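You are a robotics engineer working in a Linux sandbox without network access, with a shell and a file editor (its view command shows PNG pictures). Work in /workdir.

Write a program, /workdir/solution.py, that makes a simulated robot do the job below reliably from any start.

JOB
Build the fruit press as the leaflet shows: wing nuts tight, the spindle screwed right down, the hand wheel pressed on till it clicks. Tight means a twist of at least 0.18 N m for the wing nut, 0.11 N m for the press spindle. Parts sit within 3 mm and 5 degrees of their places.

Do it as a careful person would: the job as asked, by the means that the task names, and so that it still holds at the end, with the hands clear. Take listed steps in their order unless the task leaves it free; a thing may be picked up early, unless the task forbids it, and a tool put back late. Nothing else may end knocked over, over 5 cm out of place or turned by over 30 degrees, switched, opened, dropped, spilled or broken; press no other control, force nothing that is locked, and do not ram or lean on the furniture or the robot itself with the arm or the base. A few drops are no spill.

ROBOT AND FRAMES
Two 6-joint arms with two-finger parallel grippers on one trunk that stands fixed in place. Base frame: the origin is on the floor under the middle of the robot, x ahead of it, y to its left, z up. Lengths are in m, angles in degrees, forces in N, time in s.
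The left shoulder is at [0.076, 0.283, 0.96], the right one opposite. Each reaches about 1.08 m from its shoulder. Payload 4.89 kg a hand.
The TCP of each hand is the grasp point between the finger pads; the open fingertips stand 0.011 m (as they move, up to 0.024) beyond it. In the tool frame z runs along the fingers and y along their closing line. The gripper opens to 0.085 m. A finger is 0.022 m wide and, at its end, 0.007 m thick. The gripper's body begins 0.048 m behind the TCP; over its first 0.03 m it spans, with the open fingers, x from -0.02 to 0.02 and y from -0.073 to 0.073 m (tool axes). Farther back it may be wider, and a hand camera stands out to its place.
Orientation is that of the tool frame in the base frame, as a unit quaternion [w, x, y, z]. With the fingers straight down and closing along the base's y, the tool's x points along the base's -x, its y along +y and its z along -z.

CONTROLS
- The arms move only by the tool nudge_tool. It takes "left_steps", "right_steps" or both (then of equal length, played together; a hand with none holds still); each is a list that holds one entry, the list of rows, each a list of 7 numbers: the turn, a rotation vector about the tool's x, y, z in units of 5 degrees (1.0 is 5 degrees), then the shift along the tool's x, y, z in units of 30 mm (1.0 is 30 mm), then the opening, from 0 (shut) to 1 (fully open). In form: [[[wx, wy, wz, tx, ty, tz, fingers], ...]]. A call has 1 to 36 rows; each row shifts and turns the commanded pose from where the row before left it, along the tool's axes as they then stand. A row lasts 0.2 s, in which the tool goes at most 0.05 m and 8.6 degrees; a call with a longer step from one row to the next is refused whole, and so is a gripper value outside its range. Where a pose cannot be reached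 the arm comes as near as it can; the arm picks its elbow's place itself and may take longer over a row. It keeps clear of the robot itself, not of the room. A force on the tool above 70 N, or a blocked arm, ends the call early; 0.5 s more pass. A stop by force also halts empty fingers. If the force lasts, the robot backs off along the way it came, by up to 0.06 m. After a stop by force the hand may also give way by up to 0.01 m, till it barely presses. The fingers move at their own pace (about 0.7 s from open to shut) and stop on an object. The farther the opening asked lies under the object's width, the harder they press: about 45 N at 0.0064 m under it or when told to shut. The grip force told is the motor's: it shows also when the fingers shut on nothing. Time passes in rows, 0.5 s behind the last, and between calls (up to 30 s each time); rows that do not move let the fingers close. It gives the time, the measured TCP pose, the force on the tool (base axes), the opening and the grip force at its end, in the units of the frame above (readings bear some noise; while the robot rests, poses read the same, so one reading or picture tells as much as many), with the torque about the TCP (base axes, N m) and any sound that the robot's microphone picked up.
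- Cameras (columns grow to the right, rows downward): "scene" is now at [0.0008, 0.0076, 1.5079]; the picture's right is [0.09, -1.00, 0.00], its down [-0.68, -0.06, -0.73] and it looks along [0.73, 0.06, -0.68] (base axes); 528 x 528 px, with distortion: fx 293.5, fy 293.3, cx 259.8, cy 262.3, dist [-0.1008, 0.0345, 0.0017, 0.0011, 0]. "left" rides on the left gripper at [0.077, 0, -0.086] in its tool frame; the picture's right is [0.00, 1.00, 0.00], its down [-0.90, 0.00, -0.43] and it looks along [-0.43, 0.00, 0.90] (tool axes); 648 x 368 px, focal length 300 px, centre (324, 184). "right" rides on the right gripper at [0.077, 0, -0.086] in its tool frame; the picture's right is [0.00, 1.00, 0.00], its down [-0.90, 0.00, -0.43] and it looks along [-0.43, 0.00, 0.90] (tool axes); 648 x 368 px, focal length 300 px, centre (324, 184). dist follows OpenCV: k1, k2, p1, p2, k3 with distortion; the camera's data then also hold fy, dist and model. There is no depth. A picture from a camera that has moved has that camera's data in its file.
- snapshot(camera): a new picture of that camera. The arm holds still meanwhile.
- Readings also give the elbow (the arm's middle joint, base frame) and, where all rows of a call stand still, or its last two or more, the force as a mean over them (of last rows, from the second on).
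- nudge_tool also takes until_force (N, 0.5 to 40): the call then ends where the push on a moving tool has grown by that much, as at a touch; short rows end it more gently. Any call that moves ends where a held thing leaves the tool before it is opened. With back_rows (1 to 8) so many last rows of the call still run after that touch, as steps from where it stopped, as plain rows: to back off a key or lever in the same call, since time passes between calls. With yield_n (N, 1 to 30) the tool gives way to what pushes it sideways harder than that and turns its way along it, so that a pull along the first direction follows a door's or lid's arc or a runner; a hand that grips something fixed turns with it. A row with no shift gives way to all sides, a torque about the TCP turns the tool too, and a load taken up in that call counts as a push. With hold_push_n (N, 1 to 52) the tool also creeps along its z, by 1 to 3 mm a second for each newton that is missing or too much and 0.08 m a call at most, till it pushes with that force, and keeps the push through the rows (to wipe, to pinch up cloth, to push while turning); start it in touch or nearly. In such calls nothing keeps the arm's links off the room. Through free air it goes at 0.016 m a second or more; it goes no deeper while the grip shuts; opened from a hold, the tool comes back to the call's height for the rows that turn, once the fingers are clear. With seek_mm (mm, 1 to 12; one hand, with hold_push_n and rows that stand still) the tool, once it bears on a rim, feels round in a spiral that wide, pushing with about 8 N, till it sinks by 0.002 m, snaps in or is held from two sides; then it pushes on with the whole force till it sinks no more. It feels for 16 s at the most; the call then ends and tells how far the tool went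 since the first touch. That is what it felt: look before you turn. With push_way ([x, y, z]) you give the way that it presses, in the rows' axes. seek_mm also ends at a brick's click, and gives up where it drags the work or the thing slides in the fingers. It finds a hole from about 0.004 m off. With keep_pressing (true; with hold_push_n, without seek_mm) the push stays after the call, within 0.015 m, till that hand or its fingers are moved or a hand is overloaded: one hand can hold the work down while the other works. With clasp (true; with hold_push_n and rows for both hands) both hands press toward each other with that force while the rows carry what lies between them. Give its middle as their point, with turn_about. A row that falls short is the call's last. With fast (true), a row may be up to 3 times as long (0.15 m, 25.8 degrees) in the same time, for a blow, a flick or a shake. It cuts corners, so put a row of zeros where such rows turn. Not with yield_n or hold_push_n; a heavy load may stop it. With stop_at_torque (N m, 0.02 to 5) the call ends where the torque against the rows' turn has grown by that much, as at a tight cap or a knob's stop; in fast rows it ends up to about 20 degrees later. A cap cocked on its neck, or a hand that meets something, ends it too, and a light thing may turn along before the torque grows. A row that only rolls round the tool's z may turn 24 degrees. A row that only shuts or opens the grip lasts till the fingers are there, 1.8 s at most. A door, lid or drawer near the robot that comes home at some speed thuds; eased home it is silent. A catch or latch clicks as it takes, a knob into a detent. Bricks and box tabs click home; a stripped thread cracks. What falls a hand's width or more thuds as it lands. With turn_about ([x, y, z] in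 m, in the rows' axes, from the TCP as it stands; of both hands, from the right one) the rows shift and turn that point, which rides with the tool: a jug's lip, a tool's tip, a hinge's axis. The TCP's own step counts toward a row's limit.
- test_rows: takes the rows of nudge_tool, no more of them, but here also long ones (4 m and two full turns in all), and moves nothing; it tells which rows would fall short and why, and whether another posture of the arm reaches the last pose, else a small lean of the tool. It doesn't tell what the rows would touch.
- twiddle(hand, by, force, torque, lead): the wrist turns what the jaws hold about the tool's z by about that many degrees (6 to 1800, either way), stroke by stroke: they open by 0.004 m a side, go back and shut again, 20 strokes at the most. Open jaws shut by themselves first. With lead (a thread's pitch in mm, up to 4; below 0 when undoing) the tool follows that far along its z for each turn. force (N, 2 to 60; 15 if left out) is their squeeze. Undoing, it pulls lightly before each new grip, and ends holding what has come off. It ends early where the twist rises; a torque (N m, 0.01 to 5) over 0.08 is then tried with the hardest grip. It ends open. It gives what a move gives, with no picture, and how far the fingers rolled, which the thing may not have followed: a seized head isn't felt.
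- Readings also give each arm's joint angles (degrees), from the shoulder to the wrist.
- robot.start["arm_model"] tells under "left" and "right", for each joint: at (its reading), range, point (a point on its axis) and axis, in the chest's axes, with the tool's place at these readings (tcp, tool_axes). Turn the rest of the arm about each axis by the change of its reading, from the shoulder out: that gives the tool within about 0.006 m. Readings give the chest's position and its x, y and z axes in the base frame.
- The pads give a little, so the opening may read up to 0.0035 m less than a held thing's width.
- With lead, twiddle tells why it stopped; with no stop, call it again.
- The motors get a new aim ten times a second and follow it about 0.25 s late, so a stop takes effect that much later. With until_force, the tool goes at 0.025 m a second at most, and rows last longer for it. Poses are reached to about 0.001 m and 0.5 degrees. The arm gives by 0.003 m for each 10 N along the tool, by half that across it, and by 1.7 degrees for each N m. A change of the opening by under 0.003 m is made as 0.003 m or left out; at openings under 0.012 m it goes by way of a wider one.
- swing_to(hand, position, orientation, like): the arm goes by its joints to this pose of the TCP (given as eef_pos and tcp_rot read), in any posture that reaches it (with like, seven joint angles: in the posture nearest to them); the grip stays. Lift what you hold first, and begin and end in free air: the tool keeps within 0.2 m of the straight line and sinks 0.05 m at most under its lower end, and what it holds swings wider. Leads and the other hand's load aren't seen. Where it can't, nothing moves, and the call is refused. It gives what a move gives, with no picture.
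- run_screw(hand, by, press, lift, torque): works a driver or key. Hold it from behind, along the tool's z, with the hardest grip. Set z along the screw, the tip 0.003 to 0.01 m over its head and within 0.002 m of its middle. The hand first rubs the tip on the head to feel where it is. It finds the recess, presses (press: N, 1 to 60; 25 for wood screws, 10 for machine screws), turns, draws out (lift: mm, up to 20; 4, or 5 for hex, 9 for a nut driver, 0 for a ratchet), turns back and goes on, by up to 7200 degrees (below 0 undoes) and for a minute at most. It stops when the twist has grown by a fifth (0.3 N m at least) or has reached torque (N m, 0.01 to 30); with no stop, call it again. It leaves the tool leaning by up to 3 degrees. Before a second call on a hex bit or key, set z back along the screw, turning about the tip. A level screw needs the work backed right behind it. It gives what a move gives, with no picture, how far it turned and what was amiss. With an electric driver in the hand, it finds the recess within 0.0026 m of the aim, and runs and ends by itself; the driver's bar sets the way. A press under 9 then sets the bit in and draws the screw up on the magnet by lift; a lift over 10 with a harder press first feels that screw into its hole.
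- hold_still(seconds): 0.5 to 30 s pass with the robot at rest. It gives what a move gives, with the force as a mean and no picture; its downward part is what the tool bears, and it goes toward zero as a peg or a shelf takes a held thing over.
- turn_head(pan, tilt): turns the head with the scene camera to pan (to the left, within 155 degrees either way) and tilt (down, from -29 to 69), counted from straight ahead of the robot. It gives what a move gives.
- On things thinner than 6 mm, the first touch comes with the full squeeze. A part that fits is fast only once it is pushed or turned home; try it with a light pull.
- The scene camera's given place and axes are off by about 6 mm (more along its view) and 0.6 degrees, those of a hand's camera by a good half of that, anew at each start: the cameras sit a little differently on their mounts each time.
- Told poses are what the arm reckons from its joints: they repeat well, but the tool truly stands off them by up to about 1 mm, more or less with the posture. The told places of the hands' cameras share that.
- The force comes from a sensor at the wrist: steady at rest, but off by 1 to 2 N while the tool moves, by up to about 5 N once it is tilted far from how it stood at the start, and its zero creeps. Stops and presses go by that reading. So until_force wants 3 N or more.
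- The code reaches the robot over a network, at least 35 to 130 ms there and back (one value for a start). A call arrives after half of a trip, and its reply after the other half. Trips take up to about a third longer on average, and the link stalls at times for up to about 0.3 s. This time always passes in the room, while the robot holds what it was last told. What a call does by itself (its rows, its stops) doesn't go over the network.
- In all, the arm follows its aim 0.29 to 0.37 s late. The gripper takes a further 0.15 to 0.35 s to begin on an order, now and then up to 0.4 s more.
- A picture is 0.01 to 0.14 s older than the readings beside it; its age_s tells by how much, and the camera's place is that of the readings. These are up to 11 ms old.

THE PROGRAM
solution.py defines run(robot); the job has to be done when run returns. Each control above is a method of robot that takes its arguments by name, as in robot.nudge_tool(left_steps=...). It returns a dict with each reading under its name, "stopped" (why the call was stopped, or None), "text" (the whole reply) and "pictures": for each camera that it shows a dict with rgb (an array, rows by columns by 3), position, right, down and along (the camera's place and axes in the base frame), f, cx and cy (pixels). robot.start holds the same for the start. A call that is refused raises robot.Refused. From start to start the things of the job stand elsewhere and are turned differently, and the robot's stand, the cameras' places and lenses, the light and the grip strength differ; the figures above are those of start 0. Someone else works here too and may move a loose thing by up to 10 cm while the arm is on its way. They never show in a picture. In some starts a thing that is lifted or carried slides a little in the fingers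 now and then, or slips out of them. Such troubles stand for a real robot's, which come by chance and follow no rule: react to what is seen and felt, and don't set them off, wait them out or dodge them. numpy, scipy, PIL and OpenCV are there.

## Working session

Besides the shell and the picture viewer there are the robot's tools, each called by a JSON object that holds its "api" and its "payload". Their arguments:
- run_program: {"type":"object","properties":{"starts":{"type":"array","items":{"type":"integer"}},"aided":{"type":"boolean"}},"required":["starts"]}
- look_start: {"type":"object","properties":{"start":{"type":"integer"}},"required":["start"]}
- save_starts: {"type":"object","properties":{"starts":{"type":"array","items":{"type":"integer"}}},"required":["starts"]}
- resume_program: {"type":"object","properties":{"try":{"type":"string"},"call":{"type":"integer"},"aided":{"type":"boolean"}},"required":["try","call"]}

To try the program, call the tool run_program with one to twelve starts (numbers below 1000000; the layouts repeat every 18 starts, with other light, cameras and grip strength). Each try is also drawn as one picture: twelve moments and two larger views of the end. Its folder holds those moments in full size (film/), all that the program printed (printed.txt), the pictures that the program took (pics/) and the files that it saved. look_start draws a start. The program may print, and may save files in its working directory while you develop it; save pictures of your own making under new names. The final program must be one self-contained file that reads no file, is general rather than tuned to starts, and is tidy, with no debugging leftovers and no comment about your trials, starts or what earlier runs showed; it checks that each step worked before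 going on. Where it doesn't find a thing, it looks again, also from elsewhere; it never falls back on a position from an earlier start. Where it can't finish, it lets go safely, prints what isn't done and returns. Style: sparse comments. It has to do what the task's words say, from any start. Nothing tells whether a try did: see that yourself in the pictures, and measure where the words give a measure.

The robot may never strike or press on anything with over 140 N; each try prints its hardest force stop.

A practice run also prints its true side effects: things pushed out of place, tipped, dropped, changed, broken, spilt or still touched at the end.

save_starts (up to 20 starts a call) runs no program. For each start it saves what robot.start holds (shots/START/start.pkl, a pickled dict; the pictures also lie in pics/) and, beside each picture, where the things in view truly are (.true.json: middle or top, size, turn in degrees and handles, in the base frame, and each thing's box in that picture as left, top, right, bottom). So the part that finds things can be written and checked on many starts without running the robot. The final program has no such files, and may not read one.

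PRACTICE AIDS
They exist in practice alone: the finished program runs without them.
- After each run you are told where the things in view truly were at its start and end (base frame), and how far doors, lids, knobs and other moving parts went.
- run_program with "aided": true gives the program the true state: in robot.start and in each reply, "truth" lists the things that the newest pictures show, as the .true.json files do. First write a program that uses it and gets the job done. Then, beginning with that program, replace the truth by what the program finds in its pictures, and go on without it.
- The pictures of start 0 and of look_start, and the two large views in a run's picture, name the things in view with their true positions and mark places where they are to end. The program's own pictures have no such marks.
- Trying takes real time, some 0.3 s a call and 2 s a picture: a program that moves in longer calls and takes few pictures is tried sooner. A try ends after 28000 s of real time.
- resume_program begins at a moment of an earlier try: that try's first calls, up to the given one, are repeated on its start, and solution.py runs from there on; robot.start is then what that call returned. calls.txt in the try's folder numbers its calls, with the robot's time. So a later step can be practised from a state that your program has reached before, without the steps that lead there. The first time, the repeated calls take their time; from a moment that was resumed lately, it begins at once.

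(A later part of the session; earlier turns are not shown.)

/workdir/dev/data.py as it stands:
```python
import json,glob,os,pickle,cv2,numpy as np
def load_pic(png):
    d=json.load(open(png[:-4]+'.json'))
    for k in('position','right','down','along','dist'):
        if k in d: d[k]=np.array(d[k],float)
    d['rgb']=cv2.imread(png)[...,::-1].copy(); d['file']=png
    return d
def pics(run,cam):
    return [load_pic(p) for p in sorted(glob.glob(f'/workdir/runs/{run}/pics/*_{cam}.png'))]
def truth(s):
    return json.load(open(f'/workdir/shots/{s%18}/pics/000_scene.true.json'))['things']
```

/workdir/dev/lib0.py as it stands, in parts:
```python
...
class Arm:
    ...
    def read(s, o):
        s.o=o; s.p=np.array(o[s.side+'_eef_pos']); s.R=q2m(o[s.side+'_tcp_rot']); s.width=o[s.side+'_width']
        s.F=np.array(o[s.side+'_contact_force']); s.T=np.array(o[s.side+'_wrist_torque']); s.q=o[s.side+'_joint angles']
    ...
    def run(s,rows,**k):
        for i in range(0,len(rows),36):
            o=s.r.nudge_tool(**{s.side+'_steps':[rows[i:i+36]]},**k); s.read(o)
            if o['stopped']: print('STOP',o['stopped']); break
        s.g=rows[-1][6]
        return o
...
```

View /workdir/tmp/a.png

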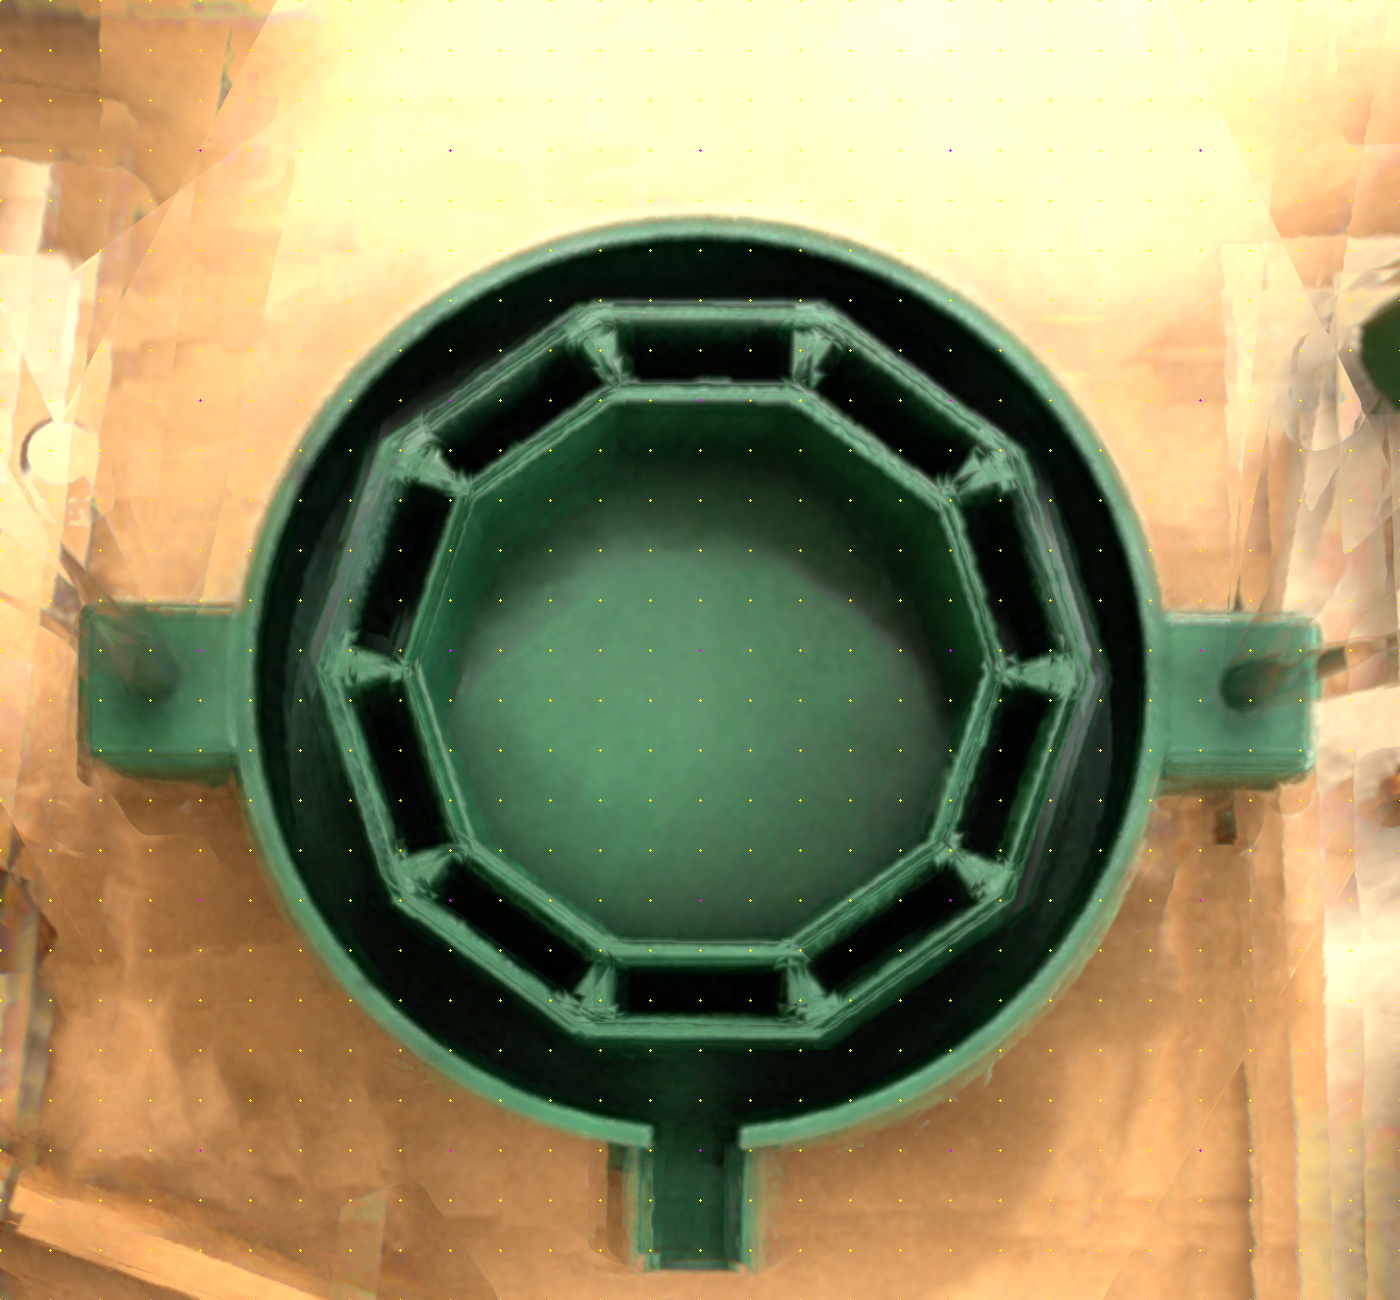

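```bash
cd /workdir; mkdir -p src; cat > src/00_head.py <<'E'
import itertools

import cv2
import numpy as np
from scipy.spatial.transform import Rotation

X, Y, Z = np.eye(3)
MM = 0.001


def unit(v):
    v = np.asarray(v, float)
    return v / np.maximum(np.linalg.norm(v, axis=-1, keepdims=True), 1e-12)


def turn(axis, degrees):
    return Rotation.from_rotvec(unit(axis) * np.radians(degrees)).as_matrix()


def pose(p=(0, 0, 0), R=np.eye(3)):
    T = np.eye(4)
    T[:3, :3], T[:3, 3] = R, p
    return T


def inv(T):
    return pose(-T[:3, :3].T @ T[:3, 3], T[:3, :3].T)


def apply(T, points):
    return np.asarray(points, float) @ T[:3, :3].T + T[:3, 3]


def shifted(T, by):
    return pose(T[:3, 3] + by, T[:3, :3])


def rotvec(R):
    return Rotation.from_matrix(R).as_rotvec()


def from_rotvec(w):
    return Rotation.from_rotvec(w).as_matrix()


def angle(a, b):
    return np.degrees(np.arccos(np.clip(unit(a) @ unit(b), -1, 1)))


def heading(v):
    return np.degrees(np.arctan2(v[1], v[0]))


def gap(A, B):
    return np.linalg.norm(A[:3, 3] - B[:3, 3])


def align(a, b):
    """The smallest rotation that takes direction a to direction b."""
    axis = np.cross(a, b)
    if np.linalg.norm(axis) < 1e-9:
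        axis = np.cross(a, X if abs(a[0]) < 0.9 else Y)
    return turn(axis, angle(a, b))
E
cat > src/10_solids.py <<'E'


# ---------------------------------------------------------------- solids and edge models

class Solids:
    """Boxes and hollow cylinders. A row: centre, axes, half sizes, bore radius (-1 for a box)."""

    def __init__(self, rows=()):
        self.rows = np.array(rows, float).reshape(-1, 16)
        self.c, self.half, self.bore = self.rows[:, :3], self.rows[:, 12:15], self.rows[:, 15]
        self.R = self.rows[:, 3:12].reshape(-1, 3, 3)
        self.radius = np.linalg.norm(self.half, axis=1)

    def __add__(self, other):
        return Solids(np.vstack([self.rows, other.rows]))

    def moved(self, T):
        return Solids(np.c_[apply(T, self.c), (T[:3, :3] @ self.R).reshape(-1, 9), self.half, self.bore])

    def near(self, p, reach):
        return Solids(self.rows[self.distances(np.reshape(p, (1, 3)))[:, 0] < reach])

    def local(self, points):
        return (points[None] - self.c[:, None]) @ self.R

    def distances(self, points):
        q = np.abs(self.local(points))
        d = q - self.half[:, None]
        k = self.bore >= 0
        r = np.hypot(q[k, :, 0], q[k, :, 1])
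        bore = self.bore[k, None]
        d[k, :, 0] = np.maximum(r - self.half[k, None, 0], np.where(bore > 0, bore - r, -1))
        d[k, :, 1] = -1
        return np.linalg.norm(np.maximum(d, 0), axis=2) + np.minimum(d.max(2), 0)

    def distance(self, points):
        return self.distances(points).min(0, initial=1.0)

    def hide(self, eye, points, slack=1.2 * MM):
        """Which of the points are hidden from the eye."""
        if not len(points) or not len(self.rows):
            return np.zeros(len(points), bool)
        rays = points - eye
        length = np.linalg.norm(rays, axis=1)
        rays = rays / length[:, None]
        to = self.c - eye
        along = to @ rays.T
        close = (to ** 2).sum(1)[:, None] - along ** 2 < self.radius[:, None] ** 2
        i, j = np.nonzero(close & (along - self.radius[:, None] < length))
        o = np.einsum('nk,nkl->nl', -to[i], self.R[i])
        d = np.einsum('nk,nkl->nl', rays[j], self.R[i])
        d = np.where(np.abs(d) < 1e-9, 1e-9, d)
        half, bore = self.half[i] - 0.1 * MM, self.bore[i]
        a, b = (-half - o) / d, (half - o) / d
        enter = np.maximum(np.minimum(a, b).max(1), 0.01)
        leave = np.minimum(np.maximum(a, b).min(1), length[j] - slack)
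        dd = (d[:, :2] ** 2).sum(1)
        mid = -(o[:, :2] * d[:, :2]).sum(1) / dd
        miss = (o[:, :2] ** 2).sum(1) - mid ** 2 * dd
        outer = np.where(bore >= 0, np.sqrt(np.maximum(half[:, 0] ** 2 - miss, 0) / dd), np.inf)
        inner = np.where(bore > 0, np.sqrt(np.maximum((bore + 0.1 * MM) ** 2 - miss, 0) / dd), 0)
        enter, leave = np.maximum(enter, mid - outer), np.minimum(leave, mid + outer)
        hit = (leave > enter) & ((enter < mid - inner) | (leave > mid + inner))
        return np.bincount(j[hit], minlength=len(points)) > 0


class Shape:
    """A part's solids and the edges that pictures show of it; lengths are given in mm."""

    def __init__(self, step=2.5):
        self.step = step
        self.solids = Solids()
        self.edges = np.zeros((0, 9))
        self.outlines = []

    def _add(self, points, tangents, bright):
        rows = np.c_[points * MM, np.broadcast_to(tangents, points.shape), np.broadcast_to(bright, points.shape)]
        self.edges = np.vstack([self.edges, rows])
        return self

    def line(self, a, b, bright=(0, 0, 0)):
        a, b = np.array(a, float), np.array(b, float)
        length = np.linalg.norm(b - a)
        n = max(2, int(round(length / self.step)))
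        margin = min(1.5 / length, 0.3)
        return self._add(a + np.linspace(margin, 1 - margin, n)[:, None] * (b - a), unit(b - a), bright)

    def path(self, corners):
        for a, b in zip(corners, corners[1:]):
            self.line(a, b)
        return self

    def circle(self, r, z, at=(0, 0), bright=0, arc=(0, 360)):
        n = max(12, int(np.radians(arc[1] - arc[0]) * r / self.step))
        a = np.radians(arc[0] + (np.arange(n) + 0.5) / n * (arc[1] - arc[0]))
        out = np.c_[np.cos(a), np.sin(a), 0 * a]
        return self._add(out * r + [*at, z], np.cross(Z, out), out * bright)

    def box(self, lo, hi, R=np.eye(3), edges=True):
        lo, hi = np.array(lo, float), np.array(hi, float)
        self.solids += Solids([[*R @ (lo + hi) / 2 * MM, *R.ravel(), *np.abs(hi - lo) / 2 * MM, -1]])
        for a in itertools.product((0, 1), repeat=3) if edges else ():
            for k in np.nonzero(np.array(a) == 0)[0]:
                self.line(R @ np.where(a, hi, lo), R @ np.where(a + np.eye(3)[k], hi, lo))
        return self

    def cylinder(self, r, z0, z1, bore=0, at=(0, 0), R=np.eye(3), rims=True, sides=True):
        centre = R @ [*at, (z0 + z1) / 2] * MM
        self.solids += Solids([[*centre, *R.ravel(), r * MM, r * MM, (z1 - z0) / 2 * MM, bore * MM]])
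        for z in (z0, z1) if rims else ():
            for radius in (r, bore) if bore else (r,):
                self.circle(radius, z, at)
        if sides:
            heights = np.linspace(z0 + 1.5, z1 - 1.5, max(2, int((z1 - z0) / self.step)))
            self.outlines.append((np.array(at) * MM, r * MM, heights * MM))
        return self

    def samples(self, eye):
        """Edge points, tangents and brighter sides as seen from an eye in the part's frame."""
        rows = [self.edges]
        for at, r, heights in self.outlines:
            to = eye[:2] - at
            far = np.linalg.norm(to)
            for side in (-1, 1) if far > 1.3 * r else ():
                a = np.arctan2(to[1], to[0]) + side * np.arccos(r / far)
                row = np.array([at[0] + r * np.cos(a), at[1] + r * np.sin(a), 0, 0, 0, 1, 0, 0, 0])
                rows.append(row + heights[:, None] * np.eye(9)[2])
        rows = np.vstack(rows)
        return rows[~self.solids.hide(eye, rows[:, :3])]


def fingertip(width):
    """How far the fingertips stand beyond the TCP at this opening."""
    return np.sqrt(0.0575 ** 2 - (width / 2 - 0.0057) ** 2) - 0.033


def finger_solids(width):
    w, t = width / 2 / MM, fingertip(width) / MM
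    s = Shape()
    for k in (-1, 1):
        s.box((-11, k * w, t - 38), (11, k * (w + 7.5), t), edges=False)
        s.box((-8, k * w, t - 38), (8, k * (w + 13), t - 12), edges=False)
        s.box((-20, k * (w + 1), t - 52), (20, k * (w + 15), t - 37), edges=False)
        s.box((-14, k * w, t - 62), (14, k * (w + 32), t - 37), edges=False)
    s.box((-20, -73, -95), (20, 73, t - 59), edges=False)
    return s.solids
E
cat > src/20_vision.py <<'E'


# ---------------------------------------------------------------- pictures

def sample(image, uv):
    uv = np.ascontiguousarray(uv, np.float32)
    return cv2.remap(image, uv, None, cv2.INTER_LINEAR, borderMode=cv2.BORDER_CONSTANT)


class Camera:
    """A hand camera; fix is its true pose relative to the told one."""

    def __init__(self):
        self.fix = np.eye(4)


class View:
    def __init__(self, picture, camera, tool, width):
        self.camera, self.tool, self.width = camera, tool, width
        axes = np.c_[picture['right'], picture['down'], picture['along']]
        self.told = pose(picture['position'], Rotation.from_matrix(axes).as_matrix())
        self.f, self.centre = picture['f'], np.array([picture['cx'], picture['cy']]) - 0.5
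        self.rgb = cv2.GaussianBlur(picture['rgb'].astype(np.float32), (0, 0), 0.7)
        self.size = np.array(self.rgb.shape[1::-1])
        self.fingers = finger_solids(width).moved(tool)
        mix = np.array([[0.4, 0.45, 0.15], [0.8, -0.8, 0], [0.3, 0.3, -0.6]], np.float32)
        channels = self.rgb @ mix.T
        channels[..., 1:] = cv2.GaussianBlur(channels[..., 1:], (0, 0), 0.7)
        level = np.sqrt(cv2.GaussianBlur(channels[..., 0], (0, 0), 4) + 15)[..., None]
        gx, gy = cv2.Scharr(channels, -1, 1, 0) / level, cv2.Scharr(channels, -1, 0, 1) / level
        grain = np.percentile(np.sqrt((gx ** 2 + gy ** 2).sum(2)), 25)
        self.gx, self.gy = gx / (grain + 1), gy / (grain + 1)

    @property
    def T(self):
        return self.told @ self.camera.fix

    def project(self, points):
        q = apply(inv(self.T), points)
        return q[..., :2] / np.maximum(q[..., 2:], 1e-3) * self.f + self.centre

    def inside(self, uv, margin=4):
        return ((uv > margin) & (uv < self.size - 1 - margin)).all(-1)

    def sees(self, points, clutter):
        seen = self.inside(self.project(points))
        seen[seen] = ~(self.fingers + clutter).hide(self.T[:3, 3], points[seen])
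        return seen

    def colours(self, points):
        return sample(self.rgb, self.project(points)[None])[0]

    def probe(self, shape, T, reach, clutter):
        """For each visible edge point of the part: the edge strength along its normal."""
        C = self.T
        rows = shape.samples(apply(inv(T), C[:3, 3]))
        rows = rows[self.sees(apply(T, rows[:, :3]), clutter)]
        points = apply(T, rows[:, :3])
        uv = self.project(points)
        tangent = self.project(points + rows[:, 3:6] @ T[:3, :3].T * MM) - uv
        keep = np.linalg.norm(tangent, axis=1) > 0.25 * self.f * MM / np.linalg.norm(points - C[:3, 3], axis=1)
        rows, points, uv, tangent = rows[keep], points[keep], uv[keep], unit(tangent[keep])
        if len(rows) < 3:
            return None
        normal = tangent[:, ::-1] * [-1, 1]
        bright = np.sign(((self.project(points + rows[:, 6:] @ T[:3, :3].T * MM) - uv) * normal).sum(1))
        bright *= np.abs(rows[:, 6:]).sum(1) > 0
        offsets = np.arange(-reach, reach + 0.1, 0.5 if reach < 5 else 1)
        grid = uv[:, None] + offsets[:, None] * normal[:, None]
        gx, gy = (sum(sample(g, grid + k * tangent[:, None]) for k in (-1.2, 0, 1.2)) / 3
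                  for g in (self.gx, self.gy))
        across = gx * normal[:, None, :1] + gy * normal[:, None, 1:]
        along = gx * tangent[:, None, :1] + gy * tangent[:, None, 1:]
        strength = np.sqrt(np.maximum((across ** 2).sum(2) - 2 * (along ** 2).sum(2), 0))
        strength *= across[..., 0] * bright[:, None] >= 0
        return points, normal, offsets, strength

    def match(self, shape, T, reach, clutter):
        """Edge points, their normals, the offsets to the picture's edges in px, and the trust in those."""
        found = self.probe(shape, T, reach, clutter)
        if found is None:
            return None
        points, normal, offsets, s = found
        peak = (s[:, 1:-1] > s[:, :-2]) & (s[:, 1:-1] >= s[:, 2:])
        trust = peak * s[:, 1:-1] ** 2 / (s[:, 1:-1] ** 2 + 9)
        k = (trust * s[:, 1:-1] ** 0.3 * np.exp(-(offsets[1:-1] / reach) ** 2 * 1.5)).argmax(1)
        i = np.arange(len(k))
        a, b, c = s[i, k], s[i, k + 1], s[i, k + 2]
        fine = np.clip(0.5 * (c - a) / np.maximum(2 * b - a - c, 1e-6), -0.5, 0.5)
        return points, normal, offsets[k + 1] + fine * (offsets[1] - offsets[0]), trust[i, k]

    def slopes(self, points, normal):
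        """The shift of points along the picture's normals (px) for each metre that they move."""
        C = self.T
        q = apply(inv(C), points)
        g = np.c_[normal, -(normal * q[:, :2]).sum(1) / q[:, 2]] * self.f / q[:, 2:]
        return g @ C[:3, :3].T


class Fit:
    """A fitted pose with its score (the share of edge points that lie on edges in the pictures)."""

    def __init__(self, T, score=0.0, count=0, spread=np.ones(6)):
        self.T, self.score, self.count, self.spread = T, score, count, spread


def fit(shape, T0, views, sigma, clutter=Solids(), reaches=(5, 3, 2, 2), axes=np.eye(3), camera=None):
    """Fit a part's pose to the views. sigma: how far it may be off, in mm and degrees along the axes.
    With a camera, that camera's mounting is fitted as well."""
    sigma = np.r_[np.array(sigma[:3]) * MM, np.radians(sigma[3:])]
    if camera:
        sigma = np.r_[sigma, [3 * MM] * 3, np.radians([0.35] * 3)]
    x = np.zeros(len(sigma))
    if camera:
        x[6:] = np.r_[camera.fix[:3, 3], rotvec(camera.fix[:3, :3])]
    T = T0
    for reach in reaches:
        J, r, trust = [], [], []
        for view in views:
            found = view.match(shape, T, reach, clutter)
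            if found is None:
                continue
            points, normal, offset, weight = found
            g = view.slopes(points, normal)
            columns = [g @ axes, np.cross(points - T[:3, 3], g) @ axes]
            if camera:
                C = view.T
                columns += [-g @ C[:3, :3], -np.cross(points - C[:3, 3], g) @ C[:3, :3]]
            J.append(np.hstack(columns))
            r.append(offset)
            trust.append(weight)
        if not J:
            return Fit(T)
        J, r, trust = np.vstack(J), np.concatenate(r), np.concatenate(trust)
        step = np.zeros(len(x))
        for scale in np.geomspace(reach, max(0.5, reach / 6), 6):
            w = trust / (1 + ((r - J @ step) / scale) ** 2) ** 2
            H = J.T @ (J * w[:, None]) + np.diag(sigma ** -2.0)
            step = np.linalg.solve(H, J.T @ (w * r) - x / sigma ** 2)
        x += step
        T = pose(T0[:3, 3] + axes @ x[:3], from_rotvec(axes @ x[3:6]) @ T0[:3, :3])
        if camera:
            camera.fix = pose(x[6:9], from_rotvec(x[9:]))
    score = (trust * np.exp(-((r - J @ step) / 1.0) ** 2)).mean()
    return Fit(T, score, len(r), np.sqrt(np.diag(np.linalg.inv(H)))[:6])
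E
cat > dev/env.py <<'E'
import sys,glob,time
sys.path.insert(0,'/workdir/dev')
from data import *
for _f in sorted(glob.glob('/workdir/src/*.py')):
    exec(compile(open(_f).read(),_f,'exec'),globals())
np.set_printoptions(precision=4,suppress=True,linewidth=170)
_DOWN=np.diag([-1.,1.,-1.])
def mount_of(run,side):
    p=load_pic(f'/workdir/runs/{run}/pics/000_{side}.png'); s=int(run.split('start')[1])
    try:
        d=pickle.load(open(f'/workdir/shots/{s}/start.pkl','rb')); q=d[side+'_tcp_rot']
        tool=pose(d[side+'_eef_pos'],Rotation.from_quat([*q[1:],q[0]]).as_matrix())
        return inv(tool)@pose(p['position'],np.c_[p['right'],p['down'],p['along']])
    except FileNotFoundError:
        return pose([0.077,0,-0.086],np.array([[0,1,0],[-0.9035,0,-0.4286],[-0.4286,0,0.9035]]).T)
def views_of(run,side,cam=None,width=0.0853):
    cam=cam or Camera(); M=mount_of(run,side); out=[]
    for p in pics(run,side):
        C=pose(p['position'],np.c_[p['right'],p['down'],p['along']])
        v=View(p,cam,C@inv(M),width); v.file=p['file']; v.raw=p['rgb']; out.append(v)
    return out
def draw(view,items,scale=3,clutter=None,crop=None,gain=1.0):
    im=cv2.resize(np.clip(view.raw*gain,0,255).astype('u1'),None,fx=scale,fy=scale,interpolation=cv2.INTER_CUBIC)
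    cols=[(255,255,0),(0,255,255),(255,0,255),(255,60,60),(60,60,255),(0,255,0)]
    for k,(shape,T) in enumerate(items):
        rows=shape.samples(apply(inv(T),view.T[:3,3])); pts=apply(T,rows[:,:3])
        pts=pts[view.sees(pts,clutter or Solids())]
        for u in (view.project(pts)+0.5)*scale-0.5:
            cv2.circle(im,(int(u[0]*16),int(u[1]*16)),12,cols[k%6],-1,cv2.LINE_AA,4)
    if crop is not None:
        c=(view.project(np.array(crop[0],float))*scale).astype(int); h=int(crop[1]*scale)
        im=cv2.copyMakeBorder(im,h,h,h,h,0); c=np.clip(c,0,view.size*scale).astype(int)
        im=im[c[1]:c[1]+2*h,c[0]:c[0]+2*h]
    return np.ascontiguousarray(im[::-1,::-1])
def save(ims,cols=2,name='/workdir/tmp/a.png'):
    ims=list(ims)
    h=max(i.shape[0] for i in ims);w=max(i.shape[1] for i in ims)
    ims=[cv2.copyMakeBorder(i,0,h-i.shape[0],0,w-i.shape[1],0) for i in ims]
    while len(ims)%cols: ims.append(np.zeros_like(ims[0]))
    cv2.imwrite(name,np.vstack([np.hstack(ims[i:i+cols]) for i in range(0,len(ims),cols)])[...,::-1])
def learn(make,params,T,views,free=None,sigma=(5,5,5,1,1,5),reaches=(3,2,2,1.5),clutter=None,camera=None):
    """joint fit of shape parameters (mm) and pose"""
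    params=dict(params); free=free or list(params); clutter=clutter or Solids(); p0=dict(params)
    for reach in reaches:
        S=make(**params); T=fit(S,T,views,sigma,clutter,(reach,),camera=camera).T
        hide=Solids.hide
        def allrows(sh,eye):
            Solids.hide=lambda s,e,p,slack=0:np.zeros(len(p),bool)
            r=sh.samples(eye); Solids.hide=hide; return r
        D=[make(**{**params,k:params[k]+0.002}) for k in free]
        J=[];R=[];W=[]
        for v in views:
            m=v.match(S,T,reach,clutter)
            if m is None: continue
            pts,n,off,w=m; g=v.slopes(pts,n); eye=apply(inv(T),v.T[:3,3])
            A=apply(T,allrows(S,eye)[:,:3])
            from scipy.spatial import cKDTree
            idx=cKDTree(A).query(pts)[1]
            cols=[]
            for d in D:
                B=apply(T,allrows(d,eye)[:,:3])
                cols.append(((B[idx]-A[idx])*g).sum(1)/0.002 if len(B)==len(A) else np.zeros(len(pts)))
            C=v.T
            extra=[-g@C[:3,:3]*MM,-np.cross(pts-C[:3,3],g)@C[:3,:3]*np.radians(1)] if camera else []
            J.append(np.c_[np.array(cols).T,g*MM,np.cross(pts-T[:3,3],g)*np.radians(1),*extra]);R.append(off);W.append(w)
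        J=np.vstack(J);R=np.concatenate(R);W=np.concatenate(W)
        pr=np.r_[np.full(len(free),1/4.),1/np.array(sigma,float)**2,[1/9]*3*bool(camera),[1/.12]*3*bool(camera)]; st=np.zeros(J.shape[1])
        for sc in np.geomspace(reach,0.5,6):
            w=W/(1+((R-J@st)/sc)**2)**2; st=np.linalg.solve(J.T@(J*w[:,None])+np.diag(pr),J.T@(w*R))
        for k,d in zip(free,st): params[k]+=d
        n=len(free); T=pose(T[:3,3]+st[n:n+3]*MM,from_rotvec(np.radians(st[n+3:n+6]))@T[:3,:3])
        if camera: camera.fix=camera.fix@pose(st[n+6:n+9]*MM,from_rotvec(np.radians(st[n+9:])))
    f=fit(make(**params),T,views,sigma,clutter,(2,))
    return {k:round(float(v),2) for k,v in params.items()},f
def show(T): return f'{T[:3,3]*1000} yaw {heading(T[:3,0]):.2f} tilt {angle(T[:3,2],Z):.2f}'
E
cat > tmp/base.py <<'E'
exec(open('dev/env.py').read())
def make(a0=55.,a1=58.,a2=70.,a3=73.,hw=17.5,ri=89.,ro=92.,zr=52.,zl=52.,rod=110.,rr=5.,lw=15.,ll=124.,top=57.5):
    s=Shape(3)
    for k in range(10):
        R=turn(Z,36*k); t=np.tan(np.radians(18))
        s.line(R@[a0,-16,top],R@[a0,16,top],R@X); s.line(R@[a1,-15,top],R@[a1,15,top],-R@X)
        s.line(R@[a2,-15,top],R@[a2,15,top],R@X); s.line(R@[a3,-21,top],R@[a3,21,top],-R@X)
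        for j in(-1,1): s.line(R@[60,j*hw,top],R@[68,j*hw,top],j*R@Y)
    s.circle(ri,zr,bright=1,arc=(-170,170))
    for a in((-170,-102),(-78,78),(102,170)): s.circle(ro,zr,arc=a)
    s.cylinder(91.5,32,51,rims=False,sides=False); s.cylinder(74,32,56,rims=False,sides=False)
    for k in(-1,1):
        s.cylinder(rr,52,170,at=(0,k*rod),rims=False)
        s.path([(-lw,k*93,zl),(-lw,k*ll,zl),(lw,k*ll,zl),(lw,k*93,zl)])
    return s
import inspect
P0={k:v.default for k,v in inspect.signature(make).parameters.items()}
if __name__=='__main__':
  for run,side,sl in[('003_start0','left',slice(1,8)),('004_start0','left',slice(1,6)),('004_start0','right',slice(1,6))]:
    V=views_of(run,side)[sl]; x=np.load(f'tmp/cal_{run}_{side}.npy'); cam=V[0].camera; cam.fix=pose(x[:3],from_rotvec(x[3:]))
    T=pose([0.8495,0.062,0.74],turn(Z,-1))
    t=time.time(); f=fit(make(),T,V,(5,5,5,.01,.01,3),camera=cam); print(show(f.T),f.score,f.count,time.time()-t)
    p,f=learn(make,P0,f.T,V,[k for k in P0 if k!='top'],sigma=(5,5,5,.01,.01,3),camera=cam); print(p,show(f.T),f.score,cam.fix[:3,3]*1000,np.degrees(rotvec(cam.fix[:3,:3])))
  save([draw(v,[(make(**p),f.T)],3,crop=([0.85,0.06,0.79],150),gain=1.5) for v in V[:4]])
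E
python3 tmp/base.py
```

```text
[847.7701  62.015  740.8146] yaw -0.68 tilt 0.00 0.49267400703790687 7258 0.10101723670959473
{'a0': 51.66, 'a1': 55.2, 'a2': 66.9, 'a3': 70.59, 'hw': 17.19, 'ri': 87.28, 'ro': 87.27, 'zr': 51.29, 'zl': 48.86, 'rod': 106.45, 'rr': 4.75, 'lw': 15.37, 'll': 121.87, 'top': 57.5} [847.9128  62.0701 740.3463] yaw -0.61 tilt 0.01 0.8733669371440747 [ 2.4698 -3.1863  2.9789] [0.0812 0.0933 0.0067]
[847.7051  62.0411 741.9181] yaw -0.71 tilt 0.00 0.45770705174555293 5092 0.06882643699645996
{'a0': 54.1, 'a1': 57.86, 'a2': 70.16, 'a3': 73.89, 'hw': 17.9, 'ri': 91.55, 'ro': 91.54, 'zr': 50.68, 'zl': 47.48, 'rod': 111.56, 'rr': 4.97, 'lw': 16.3, 'll': 127.83, 'top': 57.5} [847.5212  62.006  741.8524] yaw -0.19 tilt 0.02 0.8652153558963462 [  1.9028  -1.4512 -11.1905] [ 0.0567  0.3093 -0.3991]
[847.7356  62.2064 740.7342] yaw -0.68 tilt 0.00 0.46665062362808596 5134 0.07251453399658203
{'a0': 52.76, 'a1': 56.52, 'a2': 68.39, 'a3': 72.16, 'hw': 17.42, 'ri': 89.2, 'ro': 89.19, 'zr': 51.0, 'zl': 48.7, 'rod': 108.86, 'rr': 4.89, 'lw': 15.63, 'll': 124.41, 'top': 57.5} [847.4352  62.0825 741.1447] yaw -0.27 tilt 0.03 0.8624440779792617 [-3.6807 -0.1632 -4.0131] [-0.036   0.4551 -0.6475]
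```

View /workdir/tmp/a.png

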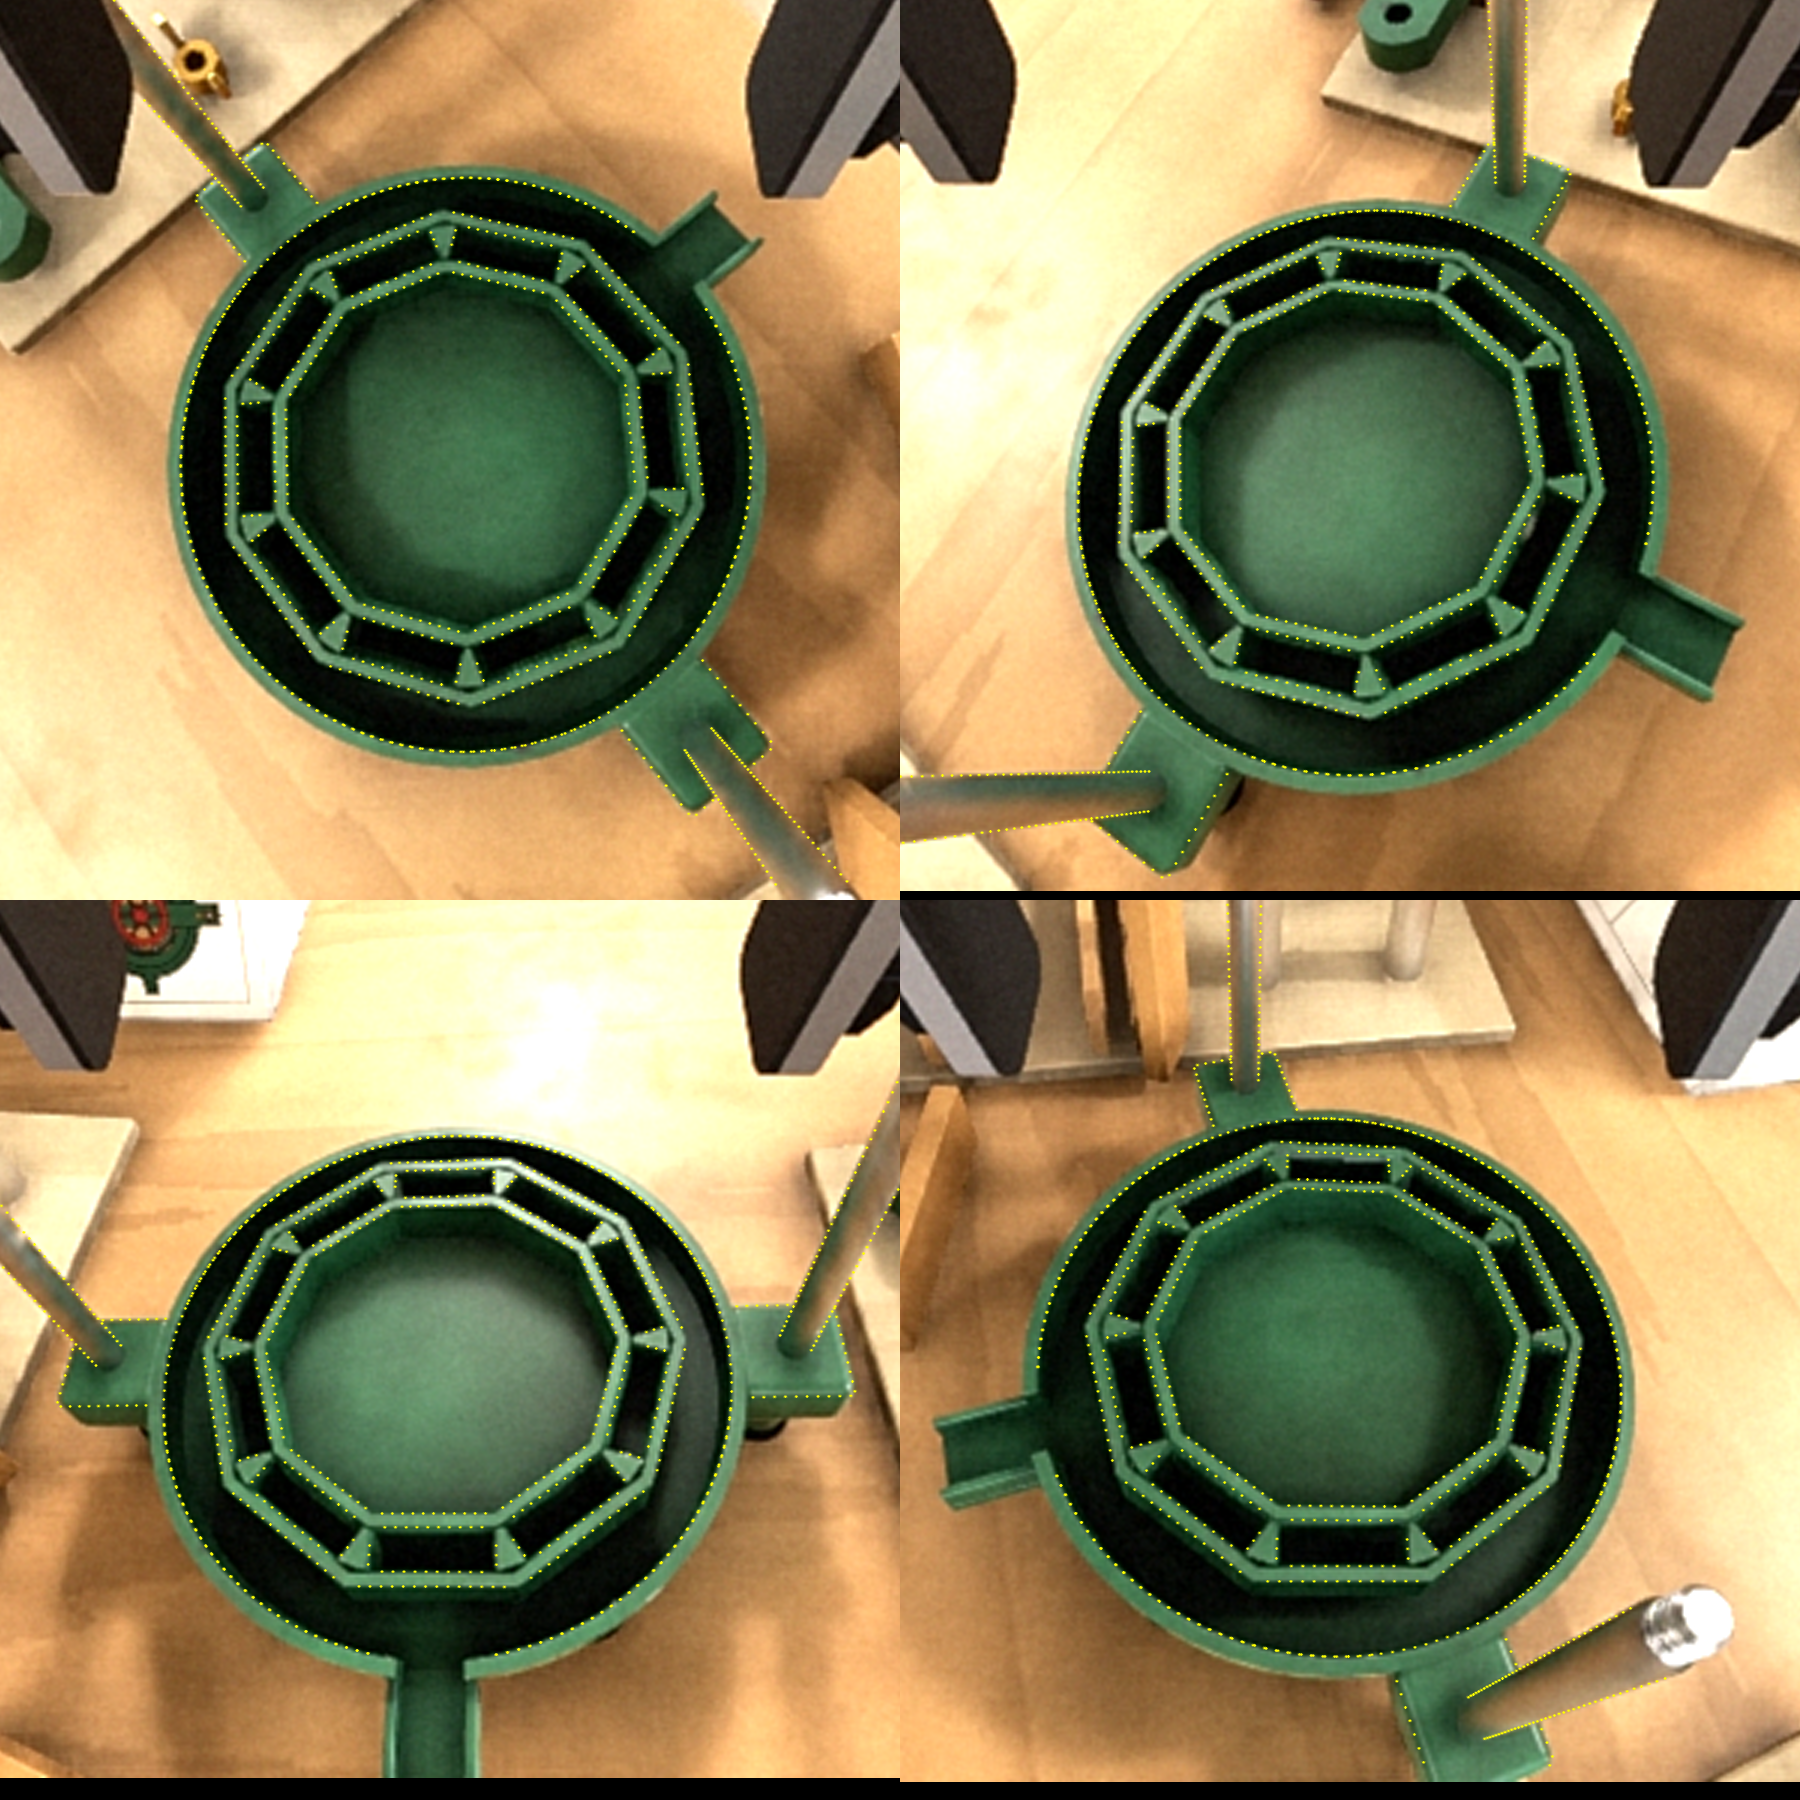

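```bash
cd /workdir; cat > tmp/base2.py <<'E'
exec(open('tmp/base.py').read().split("if __name__")[0])
P0.update({'a0': 52.4, 'a1': 56.1, 'a2': 67.9, 'a3': 71.6, 'hw': 17.4, 'ri': 88.6, 'ro': 92.2, 'zr': 51.0, 'zl': 48.7, 'rod': 108., 'rr': 4.89, 'lw': 15.63, 'll': 123.5, 'top': 57.5})
A=[]
for s in (0,1,2,3,4,5,7,10,11,14,16,17):
  b=[t for t in truth(s) if t['name']=='press base'][0]; R=turn(Z,b['yaw']+90)
  for side in('left','right'):
    V=views_of(f'004_start{s}',side); cam=V[0].camera
    T=pose(np.array([*b['centre'][:2],0.74])+R@[0.0125,0,0],R)
    f=fit(make(**P0),T,V[1:6],(5,5,5,.01,.01,3),reaches=(8,5,3,2),camera=cam)
    f=fit(make(**P0),f.T,V[1:],(5,5,5,.01,.01,3),camera=cam)
    p,f2=learn(make,P0,f.T,V[1:],[k for k in P0 if k!='top'],sigma=(5,5,5,.01,.01,3),camera=cam,reaches=(2,1.5))
    print(s,side,show(f.T),(f.T[:3,3]-T[:3,3])*1000,round(f.score,2),p['rod'],f2.T[2,3].round(4),cam.fix[:3,3]*1000,np.degrees(rotvec(cam.fix[:3,:3])))
    A.append(list(p.values()))
print(dict(zip(P0,np.mean(A,0).round(2))),np.std(A,0))
E
python3 tmp/base2.py
```

```text
0 left [847.7589  62.0725 741.5946] yaw -0.60 tilt 0.01 [-0.7392  0.2906  1.5946] 0.81 108.02 0.7414 [ 2.7007 -2.5164 -1.8558] [ 0.0706  0.0826 -0.06  ]
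0 right [847.2912  61.9556 742.0689] yaw -0.49 tilt 0.01 [-1.2069  0.1737  2.0689] 0.78 108.09 0.7416 [-2.9947 -0.2779 -2.6015] [-0.0622  0.2916 -0.4482]
1 left [773.9612 218.7743 740.6662] yaw 0.09 tilt 0.02 [ 1.4612 -1.2257  0.6662] 0.76 108.3 0.7407 [ 3.3298 -1.173  -0.1825] [ 0.1355 -0.2291 -0.0267]
1 right [773.1734 219.3733 741.3751] yaw -0.04 tilt 0.01 [ 0.6734 -0.6267  1.3751] 0.69 108.54 0.7395 [ 2.5839 -3.3634 -9.7319] [-0.5439 -0.0465  0.1848]
2 left [837.9479 162.7082 740.4732] yaw 1.55 tilt 0.01 [0.4555 2.2719 0.4732] 0.76 108.13 0.7397 [ 1.6273 -5.6469  2.5915] [-0.1436  0.0951  0.2579]
2 right [838.5226 161.7739 740.2071] yaw 1.59 tilt 0.01 [1.0303 1.3376 0.2071] 0.79 107.96 0.7395 [-1.1079 -3.9991 -4.4568] [-0.0206 -0.2861 -0.4193]
3 left [789.9588 106.1358 740.082 ] yaw -3.17 tilt 0.01 [ 0.4759 -0.21    0.082 ] 0.78 108.17 0.7398 [-1.1026 -0.2085  2.3674] [ 0.3441 -0.392   0.4569]
3 right [788.9392 106.2437 740.7332] yaw -3.08 tilt 0.01 [-0.5436 -0.1021  0.7332] 0.77 108.12 0.7403 [ 0.7051 -2.5988  1.1085] [0.2337 0.032  0.109 ]
4 left [762.309  201.496  740.4064] yaw -3.46 tilt 0.01 [-0.1739 -0.8498  0.4064] 0.79 108.21 0.7402 [ 0.2259 -0.6118  0.9394] [-0.1649 -0.0204  0.0927]
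4 right [763.1926 201.4502 742.1949] yaw -3.40 tilt 0.01 [ 0.7098 -0.8956  2.1949] 0.74 108.07 0.7414 [ 0.4095 -1.2719 -3.7866] [-0.3489  0.25    0.179 ]
5 left [823.4166  75.3232 739.6679] yaw 0.07 tilt 0.00 [-1.0834 -0.6768 -0.3321] 0.81 108.18 0.7393 [-0.5278 -0.1423 -7.9245] [-0.307  -0.0197  0.2703]
5 right [822.4311  74.7496 742.8633] yaw 0.13 tilt 0.01 [-2.0689 -1.2504  2.8633] 0.73 107.78 0.7427 [ 0.5133 -1.0071  6.9898] [ 0.2454  0.0967 -0.1001]
7 left [815.3052 120.898  740.4235] yaw 0.46 tilt 0.01 [-0.1948 -1.102   0.4235] 0.8 108.01 0.7399 [-0.4039  4.2918  2.0337] [-0.0169  0.0972 -0.2556]
7 right [815.1809 121.9867 740.677 ] yaw 0.51 tilt 0.01 [-0.3191 -0.0133  0.677 ] 0.77 107.89 0.7402 [1.7133 0.3505 2.0543] [0.4264 0.1005 0.3079]
10 left [838.5492 181.7752 740.9835] yaw -1.85 tilt 0.00 [2.0568 1.2114 0.9835] 0.79 108.18 0.7407 [  1.1583  -2.3232 -10.7968] [-0.1063  0.3142  0.0467]
10 right [836.7514 180.8877 741.293 ] yaw -1.87 tilt 0.02 [0.259 0.324 1.293] 0.78 108.12 0.7399 [ 3.9375  1.1062 -2.4667] [-0.1942  0.1768  0.2263]
11 left [774.1754 120.7437 739.6118] yaw -0.01 tilt 0.00 [ 1.6754  0.7437 -0.3882] 0.73 108.23 0.7393 [-3.0207 -2.1612 -0.4653] [-0.0866 -0.154   0.2739]
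11 right [773.0682 120.3088 741.3277] yaw 0.06 tilt 0.00 [0.5682 0.3088 1.3277] 0.78 108.03 0.741 [2.8292 2.0312 0.643 ] [ 0.0891 -0.0329  0.2969]
14 left [823.6276 170.5966 741.3884] yaw 0.04 tilt 0.02 [1.1276 0.5966 1.3884] 0.81 108.18 0.7411 [ 0.8279 -0.4092 -2.6452] [-0.1403  0.0527 -0.2174]
14 right [822.7319 169.8098 742.4874] yaw 0.08 tilt 0.00 [ 0.2319 -0.1902  2.4874] 0.79 108.09 0.7415 [ 4.221  -1.0067  4.7455] [ 0.1827 -0.016   0.0771]
16 left [784.6646 176.5591 741.3799] yaw 0.18 tilt 0.01 [-1.8354 -0.4409  1.3799] 0.8 108.2 0.7413 [ 4.0054  1.7763 -5.9507] [-0.0932 -0.0336  0.0502]
16 right [785.4492 177.1084 740.6828] yaw 0.28 tilt 0.00 [-1.0508  0.1084  0.6828] 0.76 108.18 0.7403 [-1.7085  0.2723 -1.796 ] [-0.3986  0.2068  0.08  ]
17 left [771.2677  62.9722 739.976 ] yaw -2.91 tilt 0.00 [-0.2152  0.6264 -0.024 ] 0.69 108.3 0.7396 [-1.7587 -0.7281 -0.8235] [-0.1228  0.0581  0.0822]
17 right [771.9325  62.1786 740.7555] yaw -3.04 tilt 0.00 [ 0.4496 -0.1672  0.7555] 0.7 108.17 0.7407 [ 2.1229 -0.9017  4.0163] [0.1906 0.061  0.357 ]
{'a0': np.float64(52.39), 'a1': np.float64(56.12), 'a2': np.float64(67.91), 'a3': np.float64(71.7), 'hw': np.float64(17.38), 'ri': np.float64(88.54), 'ro': np.float64(92.83), 'zr': np.float64(51.3), 'zl': np.float64(48.78), 'rod': np.float64(108.13), 'rr': np.float64(4.88), 'lw': np.float64(15.6), 'll': np.float64(123.56), 'top': np.float64(57.5)} [0.1112 0.173  0.1689 0.1466 0.1085 0.1328 0.1073 0.0848 0.2366 0.1462 0.0862 0.0905 0.1982 0.    ]
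```

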